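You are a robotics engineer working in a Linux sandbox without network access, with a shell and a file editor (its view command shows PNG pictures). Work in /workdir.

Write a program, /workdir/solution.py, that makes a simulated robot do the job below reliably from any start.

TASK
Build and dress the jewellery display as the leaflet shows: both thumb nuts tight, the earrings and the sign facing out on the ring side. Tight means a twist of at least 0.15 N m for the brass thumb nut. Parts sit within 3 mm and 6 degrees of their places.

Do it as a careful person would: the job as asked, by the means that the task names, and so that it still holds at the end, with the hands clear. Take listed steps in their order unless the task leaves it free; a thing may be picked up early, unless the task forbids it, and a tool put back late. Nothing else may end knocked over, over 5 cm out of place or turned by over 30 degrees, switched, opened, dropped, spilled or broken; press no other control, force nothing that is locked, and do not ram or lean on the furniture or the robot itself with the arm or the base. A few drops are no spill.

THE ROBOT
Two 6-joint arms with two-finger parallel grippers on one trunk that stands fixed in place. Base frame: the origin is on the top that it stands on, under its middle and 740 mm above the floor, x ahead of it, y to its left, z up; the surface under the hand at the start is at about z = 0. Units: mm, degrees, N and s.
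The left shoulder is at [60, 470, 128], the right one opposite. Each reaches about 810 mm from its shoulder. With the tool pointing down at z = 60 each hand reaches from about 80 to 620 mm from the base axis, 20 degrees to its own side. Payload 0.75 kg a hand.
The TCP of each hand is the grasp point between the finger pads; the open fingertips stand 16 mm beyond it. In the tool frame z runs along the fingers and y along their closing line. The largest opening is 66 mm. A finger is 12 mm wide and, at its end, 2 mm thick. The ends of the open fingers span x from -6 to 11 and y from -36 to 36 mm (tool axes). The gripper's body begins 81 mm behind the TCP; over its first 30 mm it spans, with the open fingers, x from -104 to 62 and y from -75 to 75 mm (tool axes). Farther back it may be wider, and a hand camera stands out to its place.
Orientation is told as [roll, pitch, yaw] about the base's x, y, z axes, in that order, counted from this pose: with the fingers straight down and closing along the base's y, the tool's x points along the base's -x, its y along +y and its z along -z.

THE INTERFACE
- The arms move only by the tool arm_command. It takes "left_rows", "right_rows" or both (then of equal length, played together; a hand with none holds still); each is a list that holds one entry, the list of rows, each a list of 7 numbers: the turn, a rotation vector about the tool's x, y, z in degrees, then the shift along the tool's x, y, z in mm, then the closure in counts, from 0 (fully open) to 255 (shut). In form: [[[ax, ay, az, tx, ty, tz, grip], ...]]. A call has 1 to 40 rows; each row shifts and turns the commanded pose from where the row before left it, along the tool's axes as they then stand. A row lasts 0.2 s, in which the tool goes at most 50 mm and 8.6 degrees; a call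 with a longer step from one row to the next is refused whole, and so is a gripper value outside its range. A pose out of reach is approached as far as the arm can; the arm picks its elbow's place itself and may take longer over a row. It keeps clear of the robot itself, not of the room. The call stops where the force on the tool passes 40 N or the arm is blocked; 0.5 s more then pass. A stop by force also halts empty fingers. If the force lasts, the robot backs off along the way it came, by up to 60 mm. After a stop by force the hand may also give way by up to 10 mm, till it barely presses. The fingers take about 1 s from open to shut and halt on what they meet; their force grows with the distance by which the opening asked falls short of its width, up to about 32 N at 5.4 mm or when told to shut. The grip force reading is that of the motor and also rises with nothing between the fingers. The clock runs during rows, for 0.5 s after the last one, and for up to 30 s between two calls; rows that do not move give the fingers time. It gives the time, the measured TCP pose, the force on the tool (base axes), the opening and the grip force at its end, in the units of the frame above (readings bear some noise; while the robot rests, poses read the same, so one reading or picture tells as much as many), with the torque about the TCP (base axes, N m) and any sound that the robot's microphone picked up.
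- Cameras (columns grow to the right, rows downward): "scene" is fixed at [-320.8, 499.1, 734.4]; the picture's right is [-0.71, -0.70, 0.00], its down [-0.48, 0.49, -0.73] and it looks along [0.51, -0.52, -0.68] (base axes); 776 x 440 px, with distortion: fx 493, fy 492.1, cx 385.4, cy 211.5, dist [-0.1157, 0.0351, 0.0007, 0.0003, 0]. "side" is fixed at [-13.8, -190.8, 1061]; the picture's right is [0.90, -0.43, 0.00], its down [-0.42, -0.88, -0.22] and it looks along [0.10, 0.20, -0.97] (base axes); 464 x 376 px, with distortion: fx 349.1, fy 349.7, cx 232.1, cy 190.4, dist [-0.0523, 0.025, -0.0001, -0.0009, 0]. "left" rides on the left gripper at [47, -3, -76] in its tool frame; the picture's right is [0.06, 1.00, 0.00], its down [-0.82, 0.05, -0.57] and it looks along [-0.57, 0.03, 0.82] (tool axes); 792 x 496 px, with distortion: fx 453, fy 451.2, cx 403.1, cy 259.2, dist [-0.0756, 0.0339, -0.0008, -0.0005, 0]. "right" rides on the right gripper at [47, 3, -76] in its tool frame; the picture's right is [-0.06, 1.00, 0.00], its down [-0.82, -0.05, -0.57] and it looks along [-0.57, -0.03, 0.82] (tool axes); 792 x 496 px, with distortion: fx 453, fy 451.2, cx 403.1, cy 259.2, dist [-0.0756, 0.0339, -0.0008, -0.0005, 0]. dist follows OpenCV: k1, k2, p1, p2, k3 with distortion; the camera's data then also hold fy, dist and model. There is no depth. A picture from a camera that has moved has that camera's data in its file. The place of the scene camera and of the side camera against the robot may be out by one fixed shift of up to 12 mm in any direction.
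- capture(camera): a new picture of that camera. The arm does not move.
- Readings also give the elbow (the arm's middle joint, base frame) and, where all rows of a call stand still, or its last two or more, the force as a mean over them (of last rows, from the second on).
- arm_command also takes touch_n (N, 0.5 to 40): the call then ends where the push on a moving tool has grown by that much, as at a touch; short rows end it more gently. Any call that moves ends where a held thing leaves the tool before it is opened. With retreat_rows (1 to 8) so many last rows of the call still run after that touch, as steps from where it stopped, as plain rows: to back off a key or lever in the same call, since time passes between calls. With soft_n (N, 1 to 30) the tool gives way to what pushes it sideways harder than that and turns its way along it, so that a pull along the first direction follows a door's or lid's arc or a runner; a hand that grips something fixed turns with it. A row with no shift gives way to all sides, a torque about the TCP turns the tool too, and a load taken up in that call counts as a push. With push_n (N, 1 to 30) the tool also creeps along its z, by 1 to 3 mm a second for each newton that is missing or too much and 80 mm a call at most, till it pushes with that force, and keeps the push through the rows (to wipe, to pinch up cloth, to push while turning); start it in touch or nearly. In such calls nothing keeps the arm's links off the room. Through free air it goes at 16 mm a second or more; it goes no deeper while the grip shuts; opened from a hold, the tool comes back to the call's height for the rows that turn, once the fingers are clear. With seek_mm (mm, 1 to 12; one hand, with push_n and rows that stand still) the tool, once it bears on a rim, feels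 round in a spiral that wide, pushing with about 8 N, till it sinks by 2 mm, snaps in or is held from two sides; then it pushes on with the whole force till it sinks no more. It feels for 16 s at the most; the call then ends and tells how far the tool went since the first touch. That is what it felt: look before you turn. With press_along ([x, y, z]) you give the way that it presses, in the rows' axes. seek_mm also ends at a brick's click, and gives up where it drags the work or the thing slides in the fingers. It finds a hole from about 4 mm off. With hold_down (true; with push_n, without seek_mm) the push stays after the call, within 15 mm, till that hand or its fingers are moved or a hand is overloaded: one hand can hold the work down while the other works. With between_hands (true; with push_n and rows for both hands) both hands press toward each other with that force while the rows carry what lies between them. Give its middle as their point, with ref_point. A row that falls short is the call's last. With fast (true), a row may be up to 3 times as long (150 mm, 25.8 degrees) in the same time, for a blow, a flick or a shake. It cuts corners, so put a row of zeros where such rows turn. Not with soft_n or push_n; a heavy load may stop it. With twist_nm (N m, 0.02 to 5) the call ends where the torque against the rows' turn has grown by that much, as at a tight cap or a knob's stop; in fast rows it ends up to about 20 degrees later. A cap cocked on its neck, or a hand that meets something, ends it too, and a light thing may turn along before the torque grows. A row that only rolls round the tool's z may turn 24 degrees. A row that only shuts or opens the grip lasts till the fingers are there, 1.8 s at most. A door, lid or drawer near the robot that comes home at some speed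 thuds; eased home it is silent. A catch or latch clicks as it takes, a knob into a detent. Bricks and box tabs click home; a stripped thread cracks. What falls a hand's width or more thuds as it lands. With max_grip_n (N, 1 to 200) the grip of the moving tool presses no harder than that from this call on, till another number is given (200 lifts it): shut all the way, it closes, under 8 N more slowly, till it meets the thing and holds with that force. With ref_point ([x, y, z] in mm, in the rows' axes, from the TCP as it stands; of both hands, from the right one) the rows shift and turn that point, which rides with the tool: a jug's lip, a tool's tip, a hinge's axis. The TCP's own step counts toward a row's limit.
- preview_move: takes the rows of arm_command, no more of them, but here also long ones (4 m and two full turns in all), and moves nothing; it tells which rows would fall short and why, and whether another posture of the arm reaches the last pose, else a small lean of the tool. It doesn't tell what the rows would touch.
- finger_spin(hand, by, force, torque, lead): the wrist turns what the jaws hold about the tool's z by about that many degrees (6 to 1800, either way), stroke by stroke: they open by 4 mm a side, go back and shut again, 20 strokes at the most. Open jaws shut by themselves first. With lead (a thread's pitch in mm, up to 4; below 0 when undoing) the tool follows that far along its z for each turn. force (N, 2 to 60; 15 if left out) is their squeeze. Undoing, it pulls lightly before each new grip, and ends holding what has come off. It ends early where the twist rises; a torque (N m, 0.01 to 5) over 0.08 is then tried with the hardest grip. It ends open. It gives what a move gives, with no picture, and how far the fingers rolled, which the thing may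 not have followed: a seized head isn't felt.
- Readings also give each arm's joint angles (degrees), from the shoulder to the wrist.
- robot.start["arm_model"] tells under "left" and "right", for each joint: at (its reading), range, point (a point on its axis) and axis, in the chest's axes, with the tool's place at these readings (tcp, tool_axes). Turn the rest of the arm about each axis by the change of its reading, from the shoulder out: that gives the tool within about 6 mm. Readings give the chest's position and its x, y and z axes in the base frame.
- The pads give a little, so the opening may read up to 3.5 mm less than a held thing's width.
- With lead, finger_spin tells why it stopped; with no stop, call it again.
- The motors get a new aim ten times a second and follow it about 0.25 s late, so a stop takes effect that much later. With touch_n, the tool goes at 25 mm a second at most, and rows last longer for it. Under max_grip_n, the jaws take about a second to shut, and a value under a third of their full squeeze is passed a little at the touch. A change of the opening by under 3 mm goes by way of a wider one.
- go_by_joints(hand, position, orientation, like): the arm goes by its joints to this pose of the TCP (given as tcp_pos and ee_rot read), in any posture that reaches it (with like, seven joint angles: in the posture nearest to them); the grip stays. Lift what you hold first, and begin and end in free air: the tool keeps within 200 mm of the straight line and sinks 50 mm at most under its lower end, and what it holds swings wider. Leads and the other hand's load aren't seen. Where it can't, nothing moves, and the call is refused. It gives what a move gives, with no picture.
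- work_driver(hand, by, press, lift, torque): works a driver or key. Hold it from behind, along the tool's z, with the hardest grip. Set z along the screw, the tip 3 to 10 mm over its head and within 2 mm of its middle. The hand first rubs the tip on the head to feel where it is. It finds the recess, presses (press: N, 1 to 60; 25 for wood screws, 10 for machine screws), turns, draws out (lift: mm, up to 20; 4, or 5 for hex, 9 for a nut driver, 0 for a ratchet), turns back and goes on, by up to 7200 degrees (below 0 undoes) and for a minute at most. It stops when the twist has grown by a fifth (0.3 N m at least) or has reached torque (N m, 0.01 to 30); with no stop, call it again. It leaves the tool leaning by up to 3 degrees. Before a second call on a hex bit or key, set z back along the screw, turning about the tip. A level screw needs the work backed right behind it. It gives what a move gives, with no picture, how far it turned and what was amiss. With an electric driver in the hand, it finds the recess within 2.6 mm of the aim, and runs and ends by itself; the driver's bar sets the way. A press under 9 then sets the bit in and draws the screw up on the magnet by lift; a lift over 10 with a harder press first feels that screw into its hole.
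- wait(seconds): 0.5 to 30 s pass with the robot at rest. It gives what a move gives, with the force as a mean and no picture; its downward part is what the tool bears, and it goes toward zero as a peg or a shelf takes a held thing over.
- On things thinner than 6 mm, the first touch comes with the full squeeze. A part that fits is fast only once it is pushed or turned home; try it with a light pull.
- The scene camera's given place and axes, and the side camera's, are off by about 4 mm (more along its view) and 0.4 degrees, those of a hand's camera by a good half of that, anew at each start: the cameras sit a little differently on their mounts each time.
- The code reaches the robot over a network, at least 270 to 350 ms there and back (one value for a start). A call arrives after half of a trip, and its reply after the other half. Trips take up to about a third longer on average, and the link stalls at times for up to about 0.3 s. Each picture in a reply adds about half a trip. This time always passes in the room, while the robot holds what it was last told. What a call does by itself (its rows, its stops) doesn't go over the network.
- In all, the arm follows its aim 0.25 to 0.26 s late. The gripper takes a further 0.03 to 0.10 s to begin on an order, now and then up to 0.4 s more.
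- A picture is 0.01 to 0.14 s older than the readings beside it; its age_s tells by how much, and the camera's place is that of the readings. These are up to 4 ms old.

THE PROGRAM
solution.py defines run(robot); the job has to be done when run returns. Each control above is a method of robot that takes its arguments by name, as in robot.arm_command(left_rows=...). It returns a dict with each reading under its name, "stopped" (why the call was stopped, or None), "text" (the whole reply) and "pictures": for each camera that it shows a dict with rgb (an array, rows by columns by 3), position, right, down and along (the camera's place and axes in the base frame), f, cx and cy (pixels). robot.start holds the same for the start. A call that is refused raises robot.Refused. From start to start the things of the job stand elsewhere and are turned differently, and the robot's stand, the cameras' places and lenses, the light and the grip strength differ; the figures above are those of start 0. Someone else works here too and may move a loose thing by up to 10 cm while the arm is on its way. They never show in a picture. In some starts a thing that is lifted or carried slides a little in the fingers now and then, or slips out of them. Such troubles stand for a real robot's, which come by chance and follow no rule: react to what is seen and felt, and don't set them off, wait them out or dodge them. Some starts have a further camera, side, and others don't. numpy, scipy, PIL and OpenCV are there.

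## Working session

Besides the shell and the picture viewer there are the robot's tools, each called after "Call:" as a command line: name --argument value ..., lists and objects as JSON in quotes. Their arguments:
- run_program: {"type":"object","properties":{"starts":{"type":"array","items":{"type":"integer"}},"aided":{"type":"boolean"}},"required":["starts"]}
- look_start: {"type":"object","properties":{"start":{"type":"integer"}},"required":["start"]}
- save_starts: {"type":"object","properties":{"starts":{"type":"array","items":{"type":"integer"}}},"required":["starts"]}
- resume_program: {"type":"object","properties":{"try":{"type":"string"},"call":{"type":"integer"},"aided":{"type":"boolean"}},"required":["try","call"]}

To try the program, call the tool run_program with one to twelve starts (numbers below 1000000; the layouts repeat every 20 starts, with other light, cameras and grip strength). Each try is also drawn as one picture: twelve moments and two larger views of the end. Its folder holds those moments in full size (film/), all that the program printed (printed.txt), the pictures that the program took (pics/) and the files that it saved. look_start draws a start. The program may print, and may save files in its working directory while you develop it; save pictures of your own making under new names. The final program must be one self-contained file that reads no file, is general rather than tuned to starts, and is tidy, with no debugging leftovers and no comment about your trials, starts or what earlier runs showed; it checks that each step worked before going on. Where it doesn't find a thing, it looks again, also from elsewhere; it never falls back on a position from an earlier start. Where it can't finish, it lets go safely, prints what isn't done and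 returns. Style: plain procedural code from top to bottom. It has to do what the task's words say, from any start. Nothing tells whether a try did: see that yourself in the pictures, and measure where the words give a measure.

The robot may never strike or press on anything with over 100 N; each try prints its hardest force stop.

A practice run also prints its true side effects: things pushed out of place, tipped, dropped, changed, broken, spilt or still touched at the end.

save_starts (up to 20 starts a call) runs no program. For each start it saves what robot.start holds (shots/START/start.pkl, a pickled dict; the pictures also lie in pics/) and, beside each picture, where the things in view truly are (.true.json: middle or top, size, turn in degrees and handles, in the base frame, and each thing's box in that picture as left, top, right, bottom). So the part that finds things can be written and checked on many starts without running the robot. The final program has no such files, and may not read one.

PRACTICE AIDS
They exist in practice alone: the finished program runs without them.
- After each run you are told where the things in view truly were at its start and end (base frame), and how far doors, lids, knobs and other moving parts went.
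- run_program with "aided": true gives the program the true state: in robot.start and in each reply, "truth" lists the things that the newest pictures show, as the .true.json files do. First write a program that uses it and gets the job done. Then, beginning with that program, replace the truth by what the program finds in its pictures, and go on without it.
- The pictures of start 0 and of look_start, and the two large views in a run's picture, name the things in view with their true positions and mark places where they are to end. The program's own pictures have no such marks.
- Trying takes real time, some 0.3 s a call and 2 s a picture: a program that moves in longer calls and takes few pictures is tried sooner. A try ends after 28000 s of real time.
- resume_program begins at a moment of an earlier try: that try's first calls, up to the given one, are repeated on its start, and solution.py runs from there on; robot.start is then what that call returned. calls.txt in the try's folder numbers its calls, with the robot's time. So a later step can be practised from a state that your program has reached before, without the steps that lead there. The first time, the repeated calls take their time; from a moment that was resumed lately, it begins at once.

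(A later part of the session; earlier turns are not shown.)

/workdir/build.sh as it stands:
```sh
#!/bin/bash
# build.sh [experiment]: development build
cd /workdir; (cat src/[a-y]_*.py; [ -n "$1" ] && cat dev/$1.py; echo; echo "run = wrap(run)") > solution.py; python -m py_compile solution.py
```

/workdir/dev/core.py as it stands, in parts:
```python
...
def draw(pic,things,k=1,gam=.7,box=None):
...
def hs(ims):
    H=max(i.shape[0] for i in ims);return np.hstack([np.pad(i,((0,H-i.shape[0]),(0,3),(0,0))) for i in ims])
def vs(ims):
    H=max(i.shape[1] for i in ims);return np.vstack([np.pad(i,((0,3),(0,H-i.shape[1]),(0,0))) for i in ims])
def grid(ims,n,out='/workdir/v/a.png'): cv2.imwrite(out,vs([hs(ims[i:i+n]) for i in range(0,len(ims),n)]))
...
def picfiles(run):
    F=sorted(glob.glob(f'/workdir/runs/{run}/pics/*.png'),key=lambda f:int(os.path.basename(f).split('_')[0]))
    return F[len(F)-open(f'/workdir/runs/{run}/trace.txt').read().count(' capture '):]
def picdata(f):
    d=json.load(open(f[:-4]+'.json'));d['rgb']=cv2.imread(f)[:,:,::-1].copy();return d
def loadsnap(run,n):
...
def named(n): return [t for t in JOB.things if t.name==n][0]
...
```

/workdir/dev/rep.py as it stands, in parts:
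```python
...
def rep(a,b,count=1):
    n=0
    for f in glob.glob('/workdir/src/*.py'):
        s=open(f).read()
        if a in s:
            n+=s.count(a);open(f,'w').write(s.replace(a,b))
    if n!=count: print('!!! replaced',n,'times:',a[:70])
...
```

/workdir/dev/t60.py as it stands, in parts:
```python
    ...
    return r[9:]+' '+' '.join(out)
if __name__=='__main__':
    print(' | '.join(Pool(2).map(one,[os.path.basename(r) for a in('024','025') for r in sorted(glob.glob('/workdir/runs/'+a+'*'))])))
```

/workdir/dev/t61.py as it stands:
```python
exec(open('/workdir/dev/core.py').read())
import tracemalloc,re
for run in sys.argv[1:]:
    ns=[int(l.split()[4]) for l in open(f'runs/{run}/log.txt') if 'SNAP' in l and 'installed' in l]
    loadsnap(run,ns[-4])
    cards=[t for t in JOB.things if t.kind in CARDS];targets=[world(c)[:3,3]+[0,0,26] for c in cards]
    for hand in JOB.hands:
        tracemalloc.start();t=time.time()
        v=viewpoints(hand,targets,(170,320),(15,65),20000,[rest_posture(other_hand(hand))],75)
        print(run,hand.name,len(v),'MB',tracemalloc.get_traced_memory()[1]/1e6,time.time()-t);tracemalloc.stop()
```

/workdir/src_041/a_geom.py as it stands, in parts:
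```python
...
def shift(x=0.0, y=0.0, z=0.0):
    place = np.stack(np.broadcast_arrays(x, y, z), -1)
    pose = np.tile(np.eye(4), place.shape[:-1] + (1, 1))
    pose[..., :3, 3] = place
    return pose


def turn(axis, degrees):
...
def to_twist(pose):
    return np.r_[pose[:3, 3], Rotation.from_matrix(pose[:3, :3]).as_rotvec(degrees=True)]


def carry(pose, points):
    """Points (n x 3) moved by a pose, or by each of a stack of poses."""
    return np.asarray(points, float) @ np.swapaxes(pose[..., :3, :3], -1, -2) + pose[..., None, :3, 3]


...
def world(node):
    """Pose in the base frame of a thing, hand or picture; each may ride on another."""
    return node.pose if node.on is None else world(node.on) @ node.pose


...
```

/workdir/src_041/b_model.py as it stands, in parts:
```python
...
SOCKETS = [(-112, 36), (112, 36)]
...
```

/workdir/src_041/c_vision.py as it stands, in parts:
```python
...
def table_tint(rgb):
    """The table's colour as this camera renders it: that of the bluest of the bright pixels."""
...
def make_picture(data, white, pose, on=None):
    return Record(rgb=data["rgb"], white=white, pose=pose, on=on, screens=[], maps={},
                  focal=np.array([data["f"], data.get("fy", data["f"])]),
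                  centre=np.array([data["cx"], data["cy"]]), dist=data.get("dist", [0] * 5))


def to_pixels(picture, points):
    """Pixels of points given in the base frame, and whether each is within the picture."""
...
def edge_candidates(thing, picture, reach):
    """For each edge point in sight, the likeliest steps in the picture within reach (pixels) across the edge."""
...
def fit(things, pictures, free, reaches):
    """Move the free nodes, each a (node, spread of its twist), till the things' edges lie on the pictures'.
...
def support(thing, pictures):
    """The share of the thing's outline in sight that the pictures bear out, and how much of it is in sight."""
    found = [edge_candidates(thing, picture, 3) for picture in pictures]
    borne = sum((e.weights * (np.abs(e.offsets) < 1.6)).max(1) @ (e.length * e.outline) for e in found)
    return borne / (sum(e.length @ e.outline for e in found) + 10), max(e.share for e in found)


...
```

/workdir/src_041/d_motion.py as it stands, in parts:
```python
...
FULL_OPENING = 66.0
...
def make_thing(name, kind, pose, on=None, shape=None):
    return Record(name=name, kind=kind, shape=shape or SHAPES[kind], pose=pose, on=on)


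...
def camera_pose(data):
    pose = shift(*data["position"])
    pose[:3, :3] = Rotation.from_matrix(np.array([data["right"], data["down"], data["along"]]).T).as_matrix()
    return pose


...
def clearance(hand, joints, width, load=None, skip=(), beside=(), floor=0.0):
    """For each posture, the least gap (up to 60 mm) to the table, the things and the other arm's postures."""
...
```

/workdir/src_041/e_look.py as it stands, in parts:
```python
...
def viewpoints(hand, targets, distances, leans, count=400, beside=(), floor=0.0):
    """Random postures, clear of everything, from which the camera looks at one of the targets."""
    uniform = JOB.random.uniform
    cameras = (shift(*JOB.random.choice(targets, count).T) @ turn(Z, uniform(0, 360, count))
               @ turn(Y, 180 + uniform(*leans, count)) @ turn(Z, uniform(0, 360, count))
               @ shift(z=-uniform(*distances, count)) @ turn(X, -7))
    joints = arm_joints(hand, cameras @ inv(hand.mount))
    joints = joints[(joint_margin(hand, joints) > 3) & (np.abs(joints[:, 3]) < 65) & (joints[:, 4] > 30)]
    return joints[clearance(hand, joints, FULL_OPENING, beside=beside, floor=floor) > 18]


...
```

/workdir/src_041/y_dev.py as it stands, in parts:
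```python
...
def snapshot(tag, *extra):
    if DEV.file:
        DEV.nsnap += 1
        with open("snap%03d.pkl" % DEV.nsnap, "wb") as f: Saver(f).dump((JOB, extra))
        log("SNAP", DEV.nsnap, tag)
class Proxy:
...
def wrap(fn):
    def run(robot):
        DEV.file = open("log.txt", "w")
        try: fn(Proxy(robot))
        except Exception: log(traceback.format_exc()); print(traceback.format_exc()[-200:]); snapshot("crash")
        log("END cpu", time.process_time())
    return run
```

```bash
cd /workdir; cat dev/rep.py; python - <<'E'
exec(open('/workdir/dev/rep.py').read())
rep('''    return joints[clearance(hand, joints, FULL_OPENING, beside=beside, floor=floor) > 18]
''','''    return np.vstack([batch[clearance(hand, batch, FULL_OPENING, beside=beside, floor=floor) > 18]
                      for batch in np.array_split(joints, len(joints) // 100 + 1)])
''')
rep('''log("END cpu", time.process_time())''','''log("END cpu", time.process_time(), "MB", __import__("resource").getrusage(0).ru_maxrss // 1000)''')
rep('''        log("SNAP", DEV.nsnap, tag)''','''        log("SNAP", DEV.nsnap, tag, __import__("resource").getrusage(0).ru_maxrss // 1000)''')
E
python dev/t61.py 024_start1001 040_start2049; ./build.sh
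```

```text
import glob
def rep(a,b,count=1):
    n=0
    for f in glob.glob('/workdir/src/*.py'):
        s=open(f).read()
        if a in s:
            n+=s.count(a);open(f,'w').write(s.replace(a,b))
    if n!=count: print('!!! replaced',n,'times:',a[:70])
def redef(src):
    import re
    for part in re.split(r'\n\n\n(?=def )',src.strip('\n')):
        name=re.match(r'def (\w+)',part).group(1);n=0
        for f in glob.glob('/workdir/src/*.py'):
            s=open(f).read();m=re.search(r'^def %s\(.*?\n\n\n'%name,s,re.S|re.M)
            if m: n+=1;open(f,'w').write(s[:m.start()]+part+'\n\n\n'+s[m.end():])
        if n!=1: print('!!! redef',name,n)
024_start1001 left 103 MB 19.028194 0.10472440719604492
024_start1001 right 5539 MB 21.428201 2.7093663215637207
040_start2049 left 39 MB 17.283074 0.05402565002441406
040_start2049 right 4751 MB 21.389003 2.8676514625549316
```

Call:
run_program --starts '[3000,3002,3006,3010]' --aided true

```text
start 3000: the program ran to its end; ended at 1907 s after 899 calls; force stops 0; side effects: none; picture: runs/042_start3000/film.png
truly, at the start (base frame, mm): display base middle [301.0, 7.0, 13.0], turned -87.0 degrees; square post middle [340.0, 192.0, 60.0], turned -112.0 degrees; square post middle [401.0, -83.0, 60.0], turned -86.0 degrees; slotted shelf middle [195.0, 10.0, 8.0], turned -90.0 degrees; ring cone middle [67.0, 201.0, 27.0], turned 112.0 degrees; jade ring middle [331.0, 302.0, 5.0], turned 113.0 degrees; ring cone middle [452.0, 305.0, 27.0], turned -19.0 degrees; amber ring middle [110.0, 149.0, 5.0], turned -56.0 degrees; ring cone middle [277.0, 214.0, 27.0], turned -17.0 degrees; amethyst ring middle [126.0, 332.0, 5.0], turned 100.0 degrees; turquoise earring card middle [172.0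, -377.0, 41.0], turned -89.0 degrees; carnelian earring card middle [241.0, -291.0, 41.0], turned -89.0 degrees; lapis earring card middle [171.0, -292.0, 41.0], turned -89.0 degrees; small sign middle [241.0, -376.0, 31.0], turned -89.0 degrees; brass thumb nut middle [95.0, -6.0, 8.0], turned 79.0 degrees; brass thumb nut middle [17.0, -293.0, 8.0], turned -147.0 degrees
truly, at the end (base frame, mm): display base middle [297.0, 1.0, 13.0], turned -90.0 degrees; square post middle [334.0, 113.0, 70.0], turned -92.0 degrees; square post middle [333.0, -112.0, 70.0], turned -92.0 degrees; slotted shelf middle [334.0, 1.0, 113.0], turned -90.0 degrees; ring cone middle [264.0, 45.0, 46.0], turned 106.0 degrees; jade ring middle [265.0, 100.0, 36.0], turned 71.0 degrees; ring cone middle [264.0, 101.0, 46.0], turned 134.0 degrees; amber ring middle [265.0, 45.0, 36.0], turned -60.0 degrees; ring cone middle [264.0, -9.0, 46.0], turned 43.0 degrees; amethyst ring middle [265.0, -10.0, 36.0], turned 28.0 degrees; turquoise earring card middle [331.0, 57.0, 144.0], turned -90.0 degrees; carnelian earring card middle [330.0, 1.0, 144.0], turned -90.0 degrees; lapis earring card middle [330.0, -56.0, 144.0], turned -90.0 degrees; small sign middle [263.0, -80.0, 39.0], turned -90.0 degrees; brass thumb nut middle [334.0, 113.0, 129.0], turned 164.0 degrees; brass thumb nut middle [333.0, -112.0, 129.0], turned 0.0 degrees
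The display is built and dressed.

start 3002: the program ran to its end; ended at 1598 s after 747 calls; force stops 0; side effects: none; picture: runs/042_start3002/film.png
truly, at the start (base frame, mm): display base middle [288.0, 8.0, 13.0], turned -97.0 degrees; square post middle [304.0, 198.0, 60.0], turned -66.0 degrees; square post middle [381.0, -205.0, 60.0], turned -63.0 degrees; slotted shelf middle [118.0, -117.0, 8.0], turned -94.0 degrees; ring cone middle [120.0, 112.0, 27.0], turned 107.0 degrees; jade ring middle [246.0, 336.0, 5.0], turned -72.0 degrees; ring cone middle [88.0, 284.0, 27.0], turned -144.0 degrees; amber ring middle [181.0, 286.0, 5.0], turned -160.0 degrees; ring cone middle [407.0, 302.0, 27.0], turned -35.0 degrees; amethyst ring middle [405.0, -54.0, 5.0], turned -132.0 degrees; turquoise earring card middle [228.0, -273.0, 41.0], turned -107.0 degrees; carnelian earring card middle [320.0, -213.0, 41.0], turned -107.0 degrees; lapis earring card middle [253.0, -192.0, 41.0], turned -107.0 degrees; small sign middle [294.0, -294.0, 31.0], turned -107.0 degrees; brass thumb nut middle [253.0, 216.0, 8.0], turned -70.0 degrees; brass thumb nut middle [204.0, -387.0, 8.0], turned -93.0 degrees
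truly, at the end (base frame, mm): display base middle [286.0, 2.0, 13.0], turned -100.0 degrees; square post middle [340.0, 107.0, 70.0], turned 169.0 degrees; square post middle [303.0, -114.0, 70.0], turned 78.0 degrees; slotted shelf middle [322.0, -4.0, 113.0], turned -100.0 degrees; ring cone middle [269.0, 106.0, 46.0], turned 124.0 degrees; jade ring middle [270.0, 106.0, 36.0], turned -144.0 degrees; ring cone middle [251.0, -2.0, 46.0], turned 149.0 degrees; amber ring middle [260.0, 51.0, 36.0], turned 162.0 degrees; ring cone middle [260.0, 52.0, 46.0], turned 20.0 degrees; amethyst ring middle [251.0, -2.0, 36.0], turned 134.0 degrees; turquoise earring card middle [328.0, 52.0, 144.0], turned -100.0 degrees; carnelian earring card middle [318.0, -3.0, 144.0], turned -100.0 degrees; lapis earring card middle [309.0, -58.0, 144.0], turned -100.0 degrees; small sign middle [239.0, -73.0, 39.0], turned -100.0 degrees; brass thumb nut middle [340.0, 107.0, 129.0], turned 6.0 degrees; brass thumb nut middle [303.0, -114.0, 129.0], turned 134.0 degrees
The display is built and dressed.

start 3006: the program ran to its end; ended at 1697 s after 791 calls; force stops 0; side effects: none; picture: runs/042_start3006/film.png
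truly, at the start (base frame, mm): display base middle [415.0, 10.0, 13.0], turned -90.0 degrees; square post middle [423.0, 235.0, 60.0], turned -99.0 degrees; square post middle [458.0, -241.0, 60.0], turned -64.0 degrees; slotted shelf middle [268.0, -32.0, 8.0], turned 92.0 degrees; ring cone middle [129.0, 220.0, 27.0], turned 116.0 degrees; jade ring middle [291.0, 145.0, 5.0], turned 113.0 degrees; ring cone middle [494.0, 315.0, 27.0], turned -100.0 degrees; amber ring middle [475.0, 240.0, 5.0], turned 6.0 degrees; ring cone middle [341.0, 187.0, 27.0], turned 179.0 degrees; amethyst ring middle [308.0, 232.0, 5.0], turned 120.0 degrees; turquoise earring card middle [261.0, -302.0, 41.0], turned -92.0 degrees; carnelian earring card middle [335.0, -221.0, 41.0], turned -92.0 degrees; lapis earring card middle [265.0, -218.0, 41.0], turned -92.0 degrees; small sign middle [330.0, -305.0, 31.0], turned -92.0 degrees; brass thumb nut middle [317.0, 303.0, 8.0], turned -96.0 degrees; brass thumb nut middle [404.0, -307.0, 8.0], turned 101.0 degrees
truly, at the end (base frame, mm): display base middle [409.0, 6.0, 13.0], turned -93.0 degrees; square post middle [452.0, 116.0, 70.0], turned -95.0 degrees; square post middle [439.0, -108.0, 70.0], turned -95.0 degrees; slotted shelf middle [445.0, 4.0, 113.0], turned 87.0 degrees; ring cone middle [375.0, -2.0, 46.0], turned -25.0 degrees; jade ring middle [381.0, 108.0, 36.0], turned 153.0 degrees; ring cone middle [378.0, 53.0, 46.0], turned 142.0 degrees; amber ring middle [378.0, 52.0, 36.0], turned 44.0 degrees; ring cone middle [381.0, 107.0, 46.0], turned 105.0 degrees; amethyst ring middle [374.0, -2.0, 36.0], turned -172.0 degrees; turquoise earring card middle [445.0, 61.0, 144.0], turned -93.0 degrees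; carnelian earring card middle [442.0, 5.0, 144.0], turned -93.0 degrees; lapis earring card middle [439.0, -51.0, 144.0], turned -93.0 degrees; small sign middle [371.0, -73.0, 39.0], turned -93.0 degrees; brass thumb nut middle [452.0, 116.0, 129.0], turned -1.0 degrees; brass thumb nut middle [439.0, -108.0, 129.0], turned -26.0 degrees
The display is built and dressed.

start 3010: the program ran to its end; ended at 1212 s after 529 calls; force stops 0; side effects: none; picture: runs/042_start3010/film.png
truly, at the start (base frame, mm): display base middle [439.0, -47.0, 13.0], turned -93.0 degrees; square post middle [447.0, 184.0, 60.0], turned -77.0 degrees; square post middle [363.0, -223.0, 60.0], turned -54.0 degrees; slotted shelf middle [160.0, -140.0, 8.0], turned -109.0 degrees; ring cone middle [210.0, 195.0, 27.0], turned -133.0 degrees; jade ring middle [261.0, 163.0, 5.0], turned -54.0 degrees; ring cone middle [341.0, 256.0, 27.0], turned 3.0 degrees; amber ring middle [395.0, 203.0, 5.0], turned 31.0 degrees; ring cone middle [334.0, 106.0, 27.0], turned -107.0 degrees; amethyst ring middle [218.0, 84.0, 5.0], turned -179.0 degrees; turquoise earring card middle [319.0, -455.0, 41.0], turned -76.0 degrees; carnelian earring card middle [366.0, -355.0, 41.0], turned -76.0 degrees; lapis earring card middle [298.0, -373.0, 41.0], turned -76.0 degrees; small sign middle [387.0, -438.0, 31.0], turned -76.0 degrees; brass thumb nut middle [438.0, 331.0, 8.0], turned 153.0 degrees; brass thumb nut middle [300.0, -248.0, 8.0], turned -87.0 degrees
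truly, at the end (base frame, mm): display base middle [440.0, -48.0, 13.0], turned -93.0 degrees; square post middle [447.0, 184.0, 60.0], turned -77.0 degrees; square post middle [363.0, -223.0, 60.0], turned -54.0 degrees; slotted shelf middle [160.0, -140.0, 8.0], turned -109.0 degrees; ring cone middle [408.0, -1.0, 46.0], turned -56.0 degrees; jade ring middle [411.0, 53.0, 36.0], turned 155.0 degrees; ring cone middle [411.0, 54.0, 46.0], turned -104.0 degrees; amber ring middle [409.0, -2.0, 36.0], turned -92.0 degrees; ring cone middle [405.0, -55.0, 46.0], turned -95.0 degrees; amethyst ring middle [218.0, 84.0, 5.0], turned -179.0 degrees; turquoise earring card middle [319.0, -455.0, 41.0], turned -76.0 degrees; carnelian earring card middle [366.0, -355.0, 41.0], turned -76.0 degrees; lapis earring card middle [298.0, -373.0, 41.0], turned -76.0 degrees; small sign middle [387.0, -438.0, 31.0], turned -76.0 degrees; brass thumb nut middle [438.0, 331.0, 8.0], turned 153.0 degrees; brass thumb nut middle [300.0, -248.0, 8.0], turned -87.0 degrees
Trying again: the amber doesn't sit right
Trying again: the amber isn't where it was expected
Trying again: the amber isn't where it was expected
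Giving up: not found: nut
Not done: rings, sign, posts, shelf, nuts, tightening the nuts, earring cards, straightening the cards
```

```bash
cd /workdir; grep "END cpu" runs/042*/log.txt; grep -E "NOTE|route" runs/042*/log.txt | cut -c1-250 | head; L=runs/042_start3010/log.txt; grep -E "credit|survey|found" $L | head -30 | cut -c1-150; grep -n -B22 -m1 TROUBLE $L | grep -v settle | cut -c1-230
```

```text
runs/042_start3000/log.txt:1906.4 c899 p248 END cpu 158.85 MB 237
runs/042_start3002/log.txt:1597.6 c747 p223 END cpu 148.26 MB 245
runs/042_start3006/log.txt:1697.0 c791 p225 END cpu 128.82 MB 240
runs/042_start3010/log.txt:1212.3 c529 p218 END cpu 178.25 MB 310
runs/042_start3000/log.txt: 287.9 c110 p45 route 2 176 [5.91 0.21] [27.77 48.05]
runs/042_start3000/log.txt: 515.4 c221 p80 route 4 88 [0.06 4.76 4.76 1.95] [49.14 27.68]
runs/042_start3000/log.txt: 515.4 c221 p80 route 4 159 [ 0.    0.04 10.16  0.  ] [49.14 26.4 ]
runs/042_start3000/log.txt:1429.2 c672 p187 route 2 59 [2.5  0.21] [ 5.97 20.38]
runs/042_start3002/log.txt:1285.3 c602 p180 route 3 112 [ 0.07 14.48  1.39] [53.86 22.92]
runs/042_start3002/log.txt:1450.3 c678 p204 route 4 111 [0.   0.   2.43 2.43] [48.36 20.37]
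 110.7 c38 p16 survey 17 [789  35]
 182.3 c73 p33 credit rack 0 [ 343.63 -411.96] [0.   0.33 0.39 0.48 0.49 0.59] 0.00
 182.3 c73 p33 credit shelf 1 [ 161.94 -140.8 ] [0.   0.63 0.69 0.71 0.73] 0.00
 182.3 c73 p33 credit post 2 [ 365.07 -224.83] [0.   0.23 0.39 0.42 0.49 0.54 0.62] 0.00
 182.3 c73 p33 credit post 3 [450.52 181.91] [0.   0.27 0.33 0.35 0.42 0.44 0.48 0.49] 0.00
 182.3 c73 p33 credit cone 4 [335.82 104.5 ] [0.   0.34 0.35 0.4  0.43 0.45 0.45] 0.00
 182.3 c73 p33 credit cone 5 [211.38 193.41] [0.   0.36 0.42 0.43 0.43 0.46] 0.00
 182.3 c73 p33 credit cone 6 [342.94 253.56] [0.   0.35 0.36 0.41 0.44 0.44 0.47] 0.00
 182.3 c73 p33 credit nut 7 [440.19 329.01] [0.   0.35 0.42 0.45 0.47] 0.00
 182.3 c73 p33 credit nut 8 [ 301.15 -249.3 ] [0.   0.02 0.17 0.21 0.39 0.52] 0.60
 182.3 c73 p33 credit nut 8 [397.46 200.17] [0.   0.07 0.07 0.07 0.14 0.17] 1.00
 182.3 c73 p33 credit nut 8 [397.46 200.17] [0.   0.07 0.07 0.07 0.14 0.17] 1.00
 182.3 c73 p33 credit nut 8 [397.46 200.17] [0.   0.07 0.07 0.07 0.14 0.17] 1.00
 182.3 c73 p33 credit nut 8 [ 301.15 -249.3 ] [0.   0.02 0.17 0.21 0.39 0.52] 0.60
 182.3 c73 p33 credit nut 8 [524.38 159.34] [0.   0.   0.   0.   0.   0.04] 0.80
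 182.3 c73 p33 credit nut 8 [397.46 200.17] [0.   0.07 0.07 0.07 0.14 0.17] 1.00
 182.3 c73 p33 credit jade 9 [263.32 161.72] [0.   0.   0.07 0.37 0.45 0.51 0.61 0.73] 1.00
 182.3 c73 p33 credit amber 10 [397.73 199.84] [0.   0.41 0.46 0.51 0.53 0.6  0.67] 1.00
 182.3 c73 p33 credit amethyst 11 [219.46  81.65] [0.   0.   0.5  0.59 0.62] 1.00
 182.3 c73 p33 SNAP 1 found 228
 182.3 c73 p33 survey 18 [793  31]
 283.8 c110 p51 credit nut 8 [ 300.97 -249.35] [0.   0.02 0.04 0.05 0.17 0.2  0.26 0.27 0.29 0.39 0.4  0.43 0.52 0.52] 0.46
 283.8 c110 p51 credit nut 8 [382.24 216.94] [-0.   -0.    0.    0.    0.    0.01  0.01  0.01  0.01  0.01  0.02] 1.00
 283.8 c110 p51 credit nut 8 [390.59 179.58] [-0.   -0.   -0.    0.    0.    0.    0.    0.    0.01  0.01] 1.00
 283.8 c110 p51 credit nut 8 [378.97 190.24] [-0.   -0.   -0.   -0.    0.    0.    0.    0.    0.    0.01  0.01] 1.00
 283.8 c110 p51 credit nut 8 [ 300.97 -249.35] [0.   0.02 0.04 0.05 0.17 0.2  0.26 0.27 0.29 0.39 0.4  0.43 0.52 0.52] 0.46
 283.8 c110 p51 SNAP 2 found 270
 283.8 c110 p51 survey 18 [782  42]
 361.0 c147 p69 credit nut 8 [ 301.1  -249.23] [0.   0.02 0.04 0.06 0.06 0.16 0.17 0.21 0.25 0.26 0.27 0.3  0.3  0.38 0.4  0.42 0.44 0.46 0.5  0.51 0.
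 361.0 c147 p69 SNAP 3 found 310
226- 632.2 c287 p116 lifted 23.70
227- 640.7 c288 p116 watcher 80 64.31
228- 645.6 c291 p118 measure [ 0.78 -0.26 -0.54] [0.09 0.62 0.33] | amber 0.60/0.78 base 0.96/0.24 cone 0.00/0.00 | amber 0.74/0.74 base 0.98/0.39 cone 0.83/0.70
229- 645.6 c291 p118 SNAP 38 measure 310
230- 645.6 c291 p118 in hand [ 0.65 -0.1  -0.96 -0.25  0.02 -0.09] miss 3.85
231- 645.6 c291 p118 able 0.00 2.96
236- 656.3 c297 p120 measure [ 0.73 -0.36 -0.3 ] [0.12 0.77 0.3 ] | amber 0.67/0.78 base 0.95/0.20 cone 0.00/0.00 | amber 0.59/0.70 base 0.97/0.37 cone 0.78/0.59
237- 656.3 c297 p120 SNAP 39 measure 310
238- 656.3 c297 p120 in hand [ 0.67 -0.09 -0.92 -0.15 -1.2  -0.05] miss 0.38
239- 659.4 c298 p120 entered [ 0.43  0.14 39.45 -0.32 -1.12 -0.02] [-1.2  2.1  1.7]
240- 664.8 c300 p120 pressed [-2.41 -0.17  1.27 -0.03  0.45  0.01] [ 2.8 -3.4 10.5]
241- 666.2 c303 p122 measure [ 0.45 -0.64 -0.7 ] [0.55 0.32 0.24] | amber 0.85/0.48 base 0.94/0.07 cone 0.65/0.45 | amber 0.59/0.49 base 0.97/0.33 cone 0.79/0.42
242- 666.2 c303 p122 SNAP 40 measure 310
243- 666.2 c303 p122 seen [-2.    0.16  1.31 -0.04  0.63  0.13] [-1.6  2.8  0.9]
244- 672.9 c308 p124 measure [ 0.36 -0.54 -0.54] [0.47 0.27 0.19] | amber 0.70/1.00 base 0.93/0.28 cone 0.64/0.34 | amber 0.29/0.75 base 0.98/0.41 cone 0.74/0.47
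245- 672.9 c308 p124 SNAP 41 measure 310
246- 672.9 c308 p124 placed amber 10 [-0.48  0.24  5.02 -0.43  1.27  0.01]
247- 672.9 c308 p124 TRUTH amber ring [-44.31 -33.36  36.  ] 1.00 {'tilt': 0}
248: 672.9 c308 p124 TROUBLE the amber doesn't sit right 
```

```bash
cd /workdir; cat > dev/t62.py <<'E'
exec(open('/workdir/dev/core.py').read())
DEV.quiet=True
def crop(p,t,things,r=30,k=3):
    c,ok=to_pixels(p,carry(world(t),[t.shape.middle]));c=c[0].astype(int)
    x0,y0=np.clip(c-r,0,[792-2*r,496-2*r])
    return draw(p,things,k,.8,(x0,y0,x0+2*r,y0+2*r))
if __name__=='__main__':
    P,=loadsnap('042_start3010',3)
    ims=[]
    for n in ('nut 8','nut 7','amber 10'):
        t=named(n)
        ims+=[crop(p,t,[],24,3) for p in P if edge_candidates(t,p,3).share>.4][:20 if n=='nut 8' else 10]
    P,T=loadsnap('042_start3010',41)
    a=vs([hs(ims[i:i+10]) for i in range(0,len(ims),10)])
    b=hs([crop(p,T[0],tt,60,3) for p in P for tt in ([],T[:1])])
    cv2.imwrite('v/a.png',vs([a,b]))
E
python dev/t62.py; sed -n '248,300p' runs/042_start3010/log.txt | grep -v -E "settle|recheck|credit" | cut -c1-200
```

```text
 672.9 c308 p124 TROUBLE the amber doesn't sit right 
 672.9 c308 p124 SNAP 42 trouble 310
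 686.4 c314 p124 survey 18 [800  24]
 777.3 c353 p142 leaflet [545.1  -16.56  -0.06  -0.23   0.09   2.94]
 777.3 c353 p142 SNAP 43 found 310
 777.3 c353 p142 PLAN amber 10 right 9.26 9.59 12.00 
 798.0 c356 p143 measure [-0.1  -0.01 -0.41] | amber 0.41/0.73 base 0.98/0.22 cone 0.79/0.44
 798.0 c356 p143 SNAP 44 measure 310
 803.1 c359 p144 measure [-0.04 -0.03 -0.29] | amber 0.29/0.73 base 0.98/0.17 cone 0.78/0.49
 803.1 c359 p144 SNAP 45 measure 310
 803.1 c359 p144 TROUBLE the amber isn't where it was expected 
 803.1 c359 p144 SNAP 46 trouble 310
 813.7 c364 p144 survey 18 [798  26]
 889.5 c402 p162 leaflet [545.35 -14.92  -0.04   0.24  -0.05   3.49]
 889.5 c402 p162 SNAP 47 found 310
 889.5 c402 p162 PLAN amber 10 right 9.26 9.58 12.00 
 909.2 c405 p163 measure [-0.06 -0.03 -0.25] | amber 0.35/0.73 base 0.98/0.22 cone 0.79/0.44
 909.2 c405 p163 SNAP 48 measure 310
 916.7 c409 p164 measure [-0.06  0.01 -0.32] | amber 0.30/0.73 base 0.98/0.18 cone 0.79/0.49
 916.7 c409 p164 SNAP 49 measure 310
 916.7 c409 p164 TROUBLE the amber isn't where it was expected 
 916.7 c409 p164 SNAP 50 trouble 310
```

View /workdir/v/a.png

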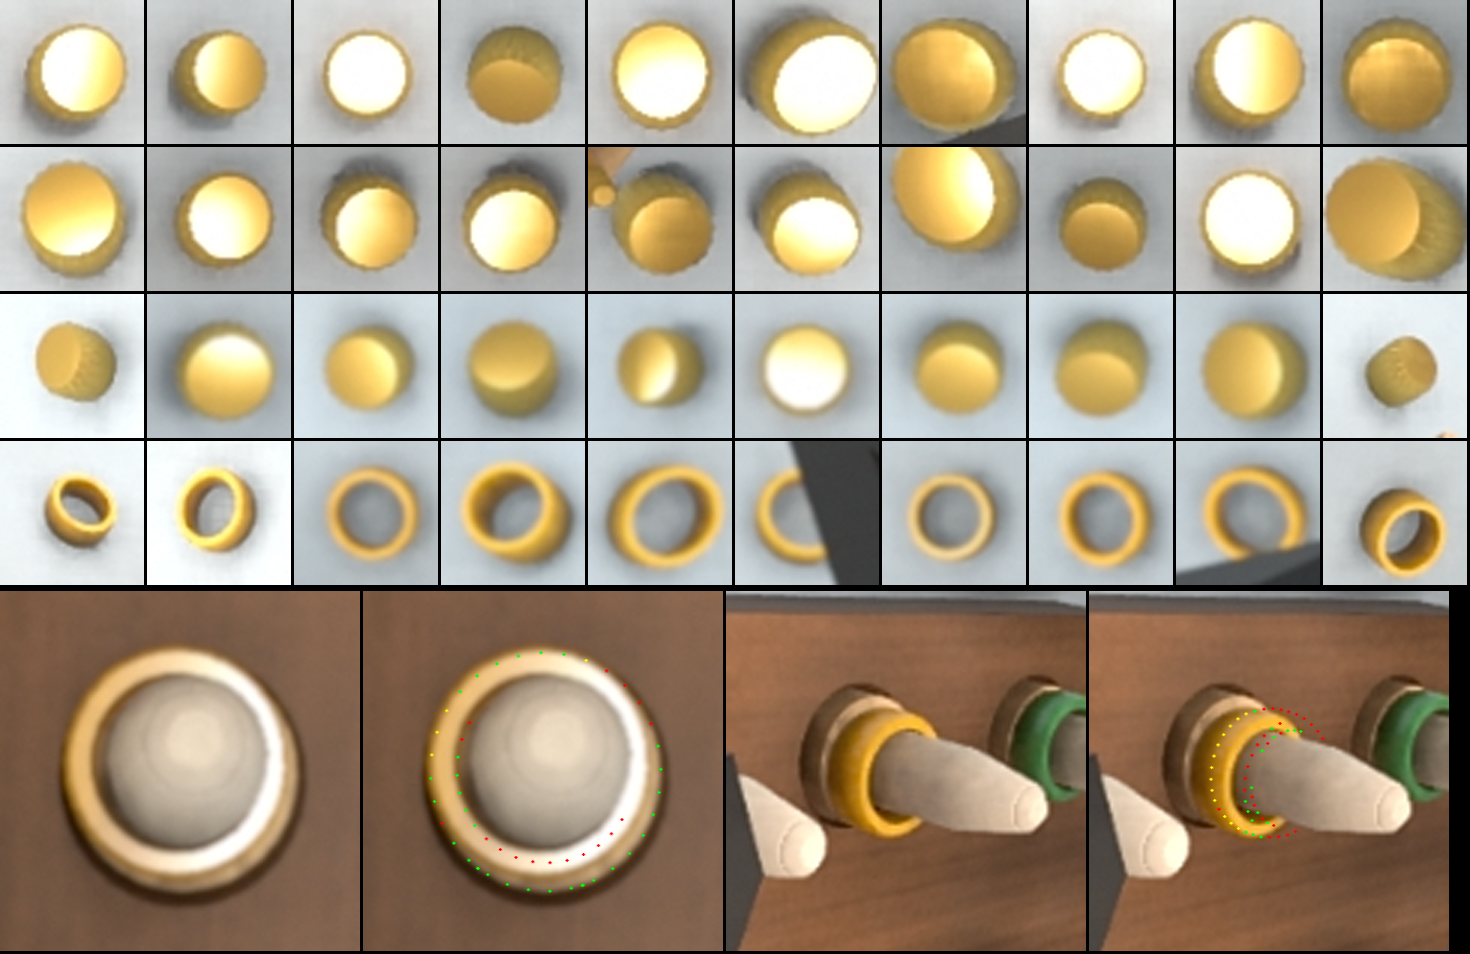

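```bash
cd /workdir; cat > dev/mt.py <<'E'
# mt.py RUN t0 t1 [scale] [cols]: the pictures that a run took between two times
import sys,glob,os,cv2,numpy as np,json
run=glob.glob('/workdir/runs/'+sys.argv[1])[0];t0,t1=map(float,sys.argv[2:4]);k=float(sys.argv[4]) if len(sys.argv)>4 else .33;n=int(sys.argv[5]) if len(sys.argv)>5 else 6
C=[l.split() for l in open(run+'/calls.txt') if 'capture' in l]
F=sorted(glob.glob(run+'/pics/*.png'),key=lambda f:int(os.path.basename(f).split('_')[0]));F=F[len(F)-len(C):]
ims=[]
for c,f in zip(C,F):
    if t0<=float(c[1])<=t1:
        im=cv2.resize(cv2.imread(f),None,fx=k,fy=k,interpolation=cv2.INTER_AREA);cv2.putText(im,'%s c%s %s'%(os.path.basename(f)[:5],c[0],c[1]),(2,12),0,.42,(0,255,255));ims.append(im)
ims+=[ims[0]*0]*(-len(ims)%n)
cv2.imwrite('/workdir/v/a.png',np.vstack([np.hstack(ims[i:i+n]) for i in range(0,len(ims),n)]));print(len(ims))
E
awk '$2>800 && /capture|go_by/{printf "%s:%s%s ", $1,$2,($4=="go_by_joints"?"G":"")}' runs/041_start3006/calls.txt | cut -c1-1500; python dev/mt.py 041_start3006 860 935 .4 5
```

```text
355:804.0 356:804.6 365:825.5 366:826.1 370:834.6 371:835.1 376:846.4 377:847.0 382:855.6 383:856.2 387:862.0 388:862.6 391:876.0 394:880.8 400:898.5 401:899.0 403:902.4 404:903.0 408:909.0 409:909.6 413:915.8 414:916.4 417:929.4 420:934.2 422:937.3 428:954.6 429:955.2 431:958.8 432:959.3 437:973.6 438:974.1 442:980.1 443:980.6 448:994.2G 449:995.5G 452:1002.2 454:1005.9 456:1009.1 458:1012.1 460:1016.1 462:1019.6 464:1022.8 466:1028.0 468:1031.6 470:1035.4 473:1042.2 475:1045.3 477:1048.6 479:1051.3 481:1055.1 483:1058.6 485:1064.9 487:1068.6 489:1084.9 492:1089.8 498:1110.6 499:1111.2 503:1119.7 504:1120.3 508:1126.4 509:1127.0 513:1132.8 514:1133.3 517:1144.9 518:1145.5 523:1158.5G 524:1160.0G 527:1165.8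 529:1168.9 531:1172.0 533:1175.5 535:1179.2 537:1183.0 539:1191.0 541:1194.9 544:1205.5 546:1208.3 548:1212.4 550:1215.6 552:1219.4 554:1222.7 556:1227.0 558:1230.4 560:1238.7 562:1243.8 564:1261.5 568:1268.9 572:1276.5G 573:1277.9G 576:1283.9 578:1287.8 580:1290.8 582:1293.7 584:1297.6 586:1303.7 588:1307.7 590:1314.5 592:1323.0 594:1326.0 596:1329.7 599:1340.7 601:1345.2 603:1348.5 605:1351.8 607:1357.3 609:1365.4 611:1370.2 613:1384.3 
15
```

View /workdir/v/a.png

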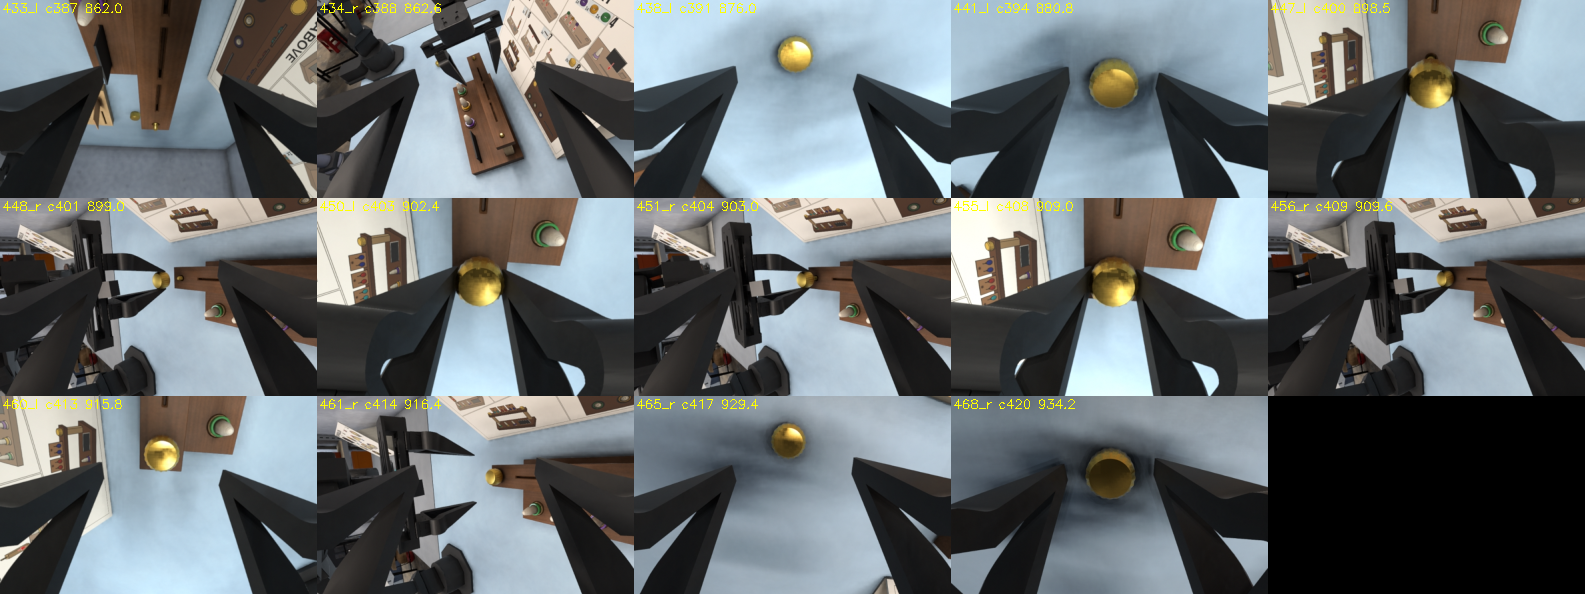

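```bash
cd /workdir; cat > dev/t63.py <<'E'
import glob,os,cv2,numpy as np
run='/workdir/runs/041_start3006'
C=[l.split() for l in open(run+'/calls.txt') if 'capture' in l]
F=sorted(glob.glob(run+'/pics/*.png'),key=lambda f:int(os.path.basename(f).split('_')[0]));F=F[len(F)-len(C):]
ims=[]
for c,f in zip(C,F):
    if 950<=float(c[1])<=981 or 1080<float(c[1])<1146:
        im=cv2.imread(f)[70:330,270:530];im=(255*(im/255)**.7).astype(np.uint8).copy();cv2.putText(im,'%s c%s %s'%(os.path.basename(f)[:5],c[0],c[1]),(2,12),0,.42,(0,255,255));ims.append(im)
n=6;ims+=[ims[0]*0]*(-len(ims)%n)
cv2.imwrite('/workdir/v/a.png',np.vstack([np.hstack(ims[i:i+n]) for i in range(0,len(ims),n)]))
E
python dev/t63.py
```

```text
(no output)
```

View /workdir/v/a.png

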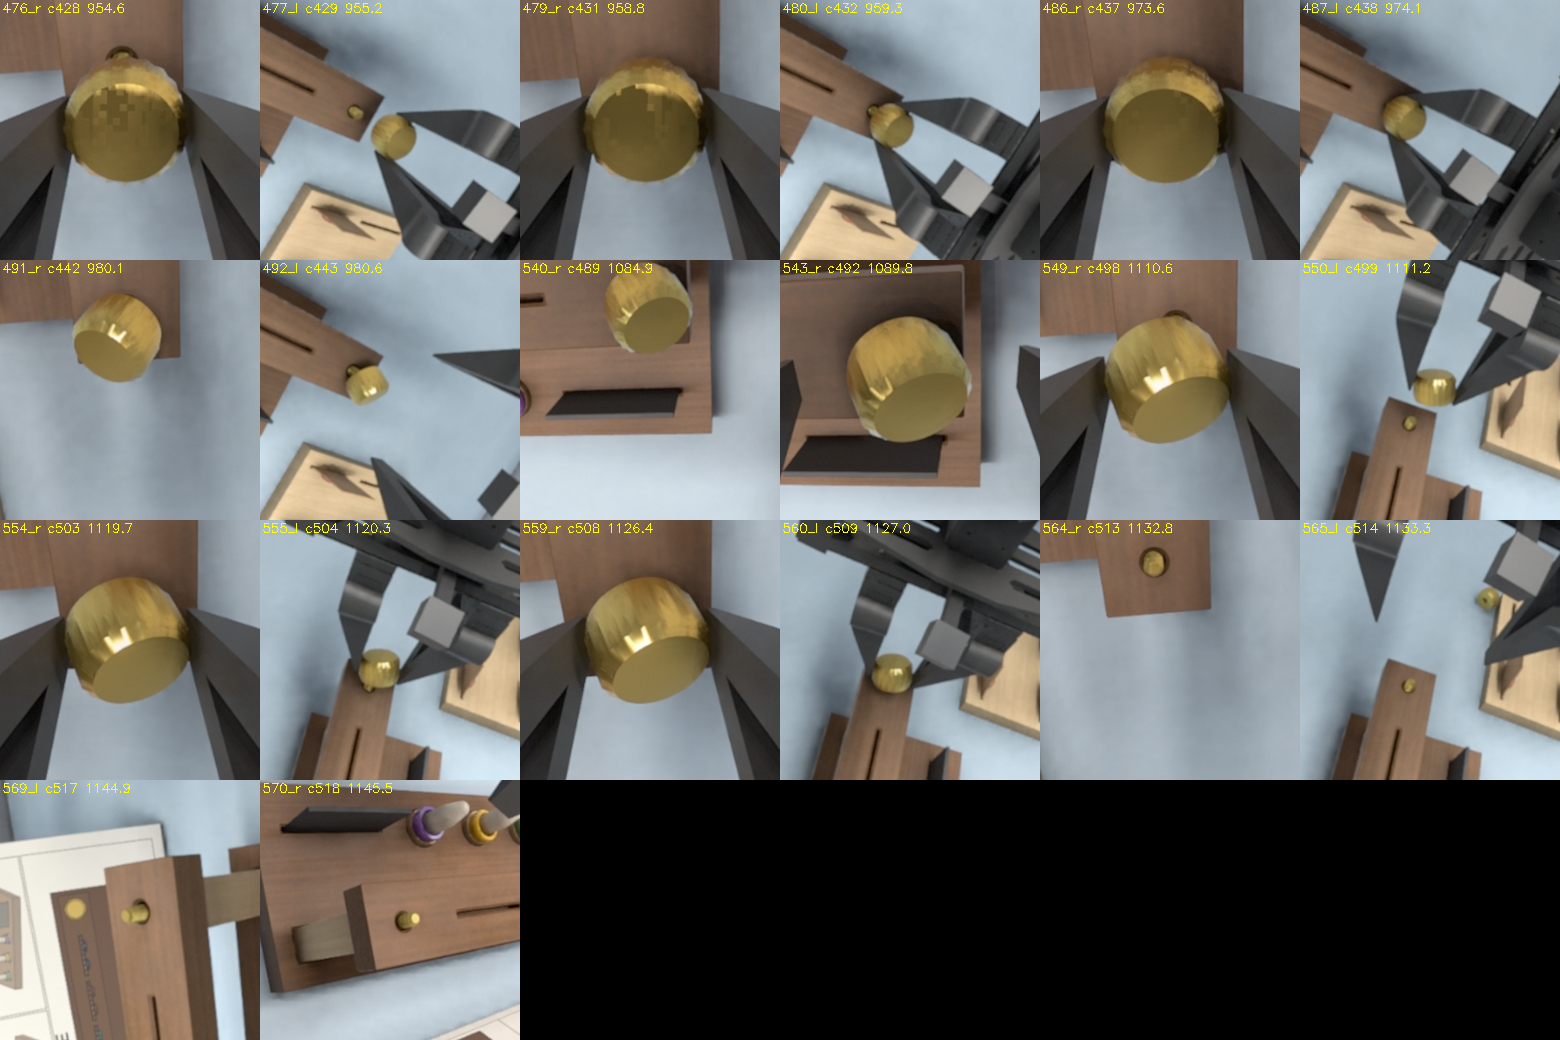

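```bash
cd /workdir; cat > dev/t64.py <<'E'
import glob,re,sys,numpy as np
np.set_printoptions(suppress=True,linewidth=200,precision=1)
R=[]
for r in sorted(sum((glob.glob('/workdir/runs/%s*/log.txt'%a) for a in sys.argv[1:]),[])):
    c=None
    for l in open(r):
        if ' PLAN ' in l: kind=l.split()[4];relay='relay' in l;c=None
        V=[np.array(m.split(),float) for m in re.findall(r'\[([-\d. e]*)\]',l)]
        if ' measure ' in l: onpost='post' in l
        if ' entered ' in l: e=V[0];c=None
        if ' caught ' in l: c=V[0]
        if ' pressed ' in l: p,f=V[:2]
        if ' seen ' in l and kind=='nut' and onpost:
            s=V[0];R.append([np.hypot(*e[:2]),e[2],np.hypot(*p[:2]),p[2],np.hypot(*s[:2]),s[2],np.hypot(*s[3:5])])
            if c is not None or np.hypot(*s[:2])>2 or s[2]>1: print(r.split('/')[-2],l.split()[0],e[:3],None if c is None else c[:3],p[:3],s)
print(len(R));print(np.percentile(R,[0,5,25,50,75,90,95,99,100],axis=0).T)
E
python dev/t64.py 03 04; diff <(sed -n '/^def press_home/,/^def height_over/p' src_038/h_handle.py) <(sed -n '/^def press_home/,/^def height_over/p' src/h_handle.py); sed -n '428,443p' runs/041_start3006/calls.txt
```

```text
039_start1011 1009.9 [-0.2  0.5  1.2] None [-0.8  1.   1. ] [-0.1  0.2  1.1  0.   0.1 -0.2]
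039_start2051 1054.0 [0.1 0.3 1.3] None [-1.3  1.1  0.9] [-1.   0.6  1.5 -0.4 -1.1 -0.2]
040_start2091 1123.8 [-0.1 -0.1  1.4] None [-1.1  1.5  1.1] [-1.3  0.7  1.7  0.2  0.5 -0. ]
30
[[ 0.1  0.1  0.3  0.6  0.9  1.2  1.3  1.5  1.6]
 [-0.9 -0.5 -0.1  0.3  0.7  1.3  1.3  1.4  1.4]
 [ 0.1  0.3  1.1  1.3  1.8  2.   2.5  3.   3.1]
 [-1.1 -0.7 -0.2  0.1  0.4  0.9  1.   1.   1.1]
 [ 0.   0.1  0.4  0.6  1.1  1.4  1.4  1.5  1.5]
 [-0.7 -0.6 -0.3  0.1  0.4  0.8  1.3  1.6  1.7]
 [ 0.1  0.1  0.3  0.8  1.4  1.8  2.4  2.7  2.7]]
4d3
<     stances = corner_first(part, way) if part.kind in JOB.slots else [np.eye(4)]
6c5
<         ends, to_hand = line_up(part, way, hands, stances[0])
---
>         stances, ends, to_hand = line_up(part, way, hands)
12,17c11,17
<         glide(hand, to_hand @ tool_over(way, max(seat.depth - 9, -6)), 15)
<         if height_over(seat, part, to_hand) > max(seat.depth - 4, 1.2):
<             log("caught", to_twist(inv(to_hand @ world(seat) @ way.turn) @ world(part)), hand.force)
<             glide(hand, to_hand @ tool_over(way, seat.depth - 8), 1.2, 4)
<         if height_over(seat, part, to_hand) < seat.depth - 3:
<             glide(hand, to_hand @ tool_over(way, -6), 15)
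---
>         for aim, caught in (max(seat.depth - 9, -6), max(seat.depth - 4, 1.2)), (-6, 2.2):
>             glide(hand, to_hand @ tool_over(way, aim), 15)
>             if height_over(seat, part, to_hand) > caught:
>                 log("caught", to_twist(inv(to_hand @ world(seat) @ way.turn) @ world(part)), hand.force)
>                 glide(hand, to_hand @ tool_over(way, aim + 1), 1.2, 4)
>             if height_over(seat, part, to_hand) > seat.depth - 3:
>                 break
22c22
<         if height_over(seat, part, np.eye(4)) < np.clip(seat.depth / 2, 2.5, 6):
---
>         if height_over(seat, part, np.eye(4)) < min(2.1 + seat.depth / 5, 6):
428 954.6 s capture
429 955.2 s capture
430 958.4 s arm_command
431 958.8 s capture
432 959.3 s capture
433 962.0 s arm_command
434 963.9 s arm_command
435 971.6 s arm_command
436 973.2 s arm_command
437 973.6 s capture
438 974.1 s capture
439 976.1 s arm_command
440 978.2 s arm_command
441 979.7 s arm_command
442 980.1 s capture
443 980.6 s capture
```

```bash
cd /workdir; cat > dev/t65.py <<'E'
exec(open('/workdir/dev/t62.py').read().split("if __name__")[0])
run='/workdir/runs/041_start3006/pics/'
def pic(n):
    f=glob.glob(run+'%03d_*.png'%n)[0];d=picdata(f);side=f.split('_')[-1][:-4]
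    return make_picture(d,table_tint(picdata(run+'000_%s.png'%side)['rgb']),camera_pose(d))
base=make_thing('base','base',shift(415,10)@turn(Z,-90))
shelf=make_thing('shelf','shelf',shift(0,36,105),base);posts=[make_thing('post%d'%k,'post',shift(*at,10),base) for k,at in enumerate(SOCKETS)]
nut=make_thing('nut','nut',shift(z=117),posts[1])
ims=[]
for n,z in (480,126),(487,118),(492,118):
    p=pic(n);p.screens=[base,shelf,*posts]
    fit([base,shelf],[p],[(p,[12,12,12,4,4,4])],(50,36,24,12,6,3))
    fit([base,shelf,posts[1]],[p],[(p,[3,3,3,1,1,1])],(6,3))
    nut.pose=shift(z=z);fit([nut],[p],[(nut,[3,3,.5,3,3,.1])],(12,6,3));print(to_twist(nut.pose),support(base,[p]),support(shelf,[p]),support(nut,[p]))
    ims+=[crop(p,nut,[nut,shelf,posts[1]],50,5)]
grid(ims,3)
E
python dev/t65.py
```

```text
[ -0.81  -0.68 126.04   0.35  -0.2    0.  ] (np.float64(0.6187480413261504), np.float64(0.3660046763951705)) (np.float64(0.4796851825537608), np.float64(0.47161294541005055)) (np.float64(0.7120873371176827), np.float64(0.9999999956437339))
[  0.88  -1.01 118.17   1.69   3.76  -0.  ] (np.float64(0.580466950529889), np.float64(0.36619216514492603)) (np.float64(0.4099643164580886), np.float64(0.45509373550414045)) (np.float64(0.7644975915734075), np.float64(0.9999999955505688))
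[  2.54  -0.7  118.05  -0.48  -2.11  -0.  ] (np.float64(0.6029154042682497), np.float64(0.3608477516644646)) (np.float64(0.4888215774636341), np.float64(0.4576915834830377)) (np.float64(0.4279016942243627), np.float64(0.9999999956083245))
```

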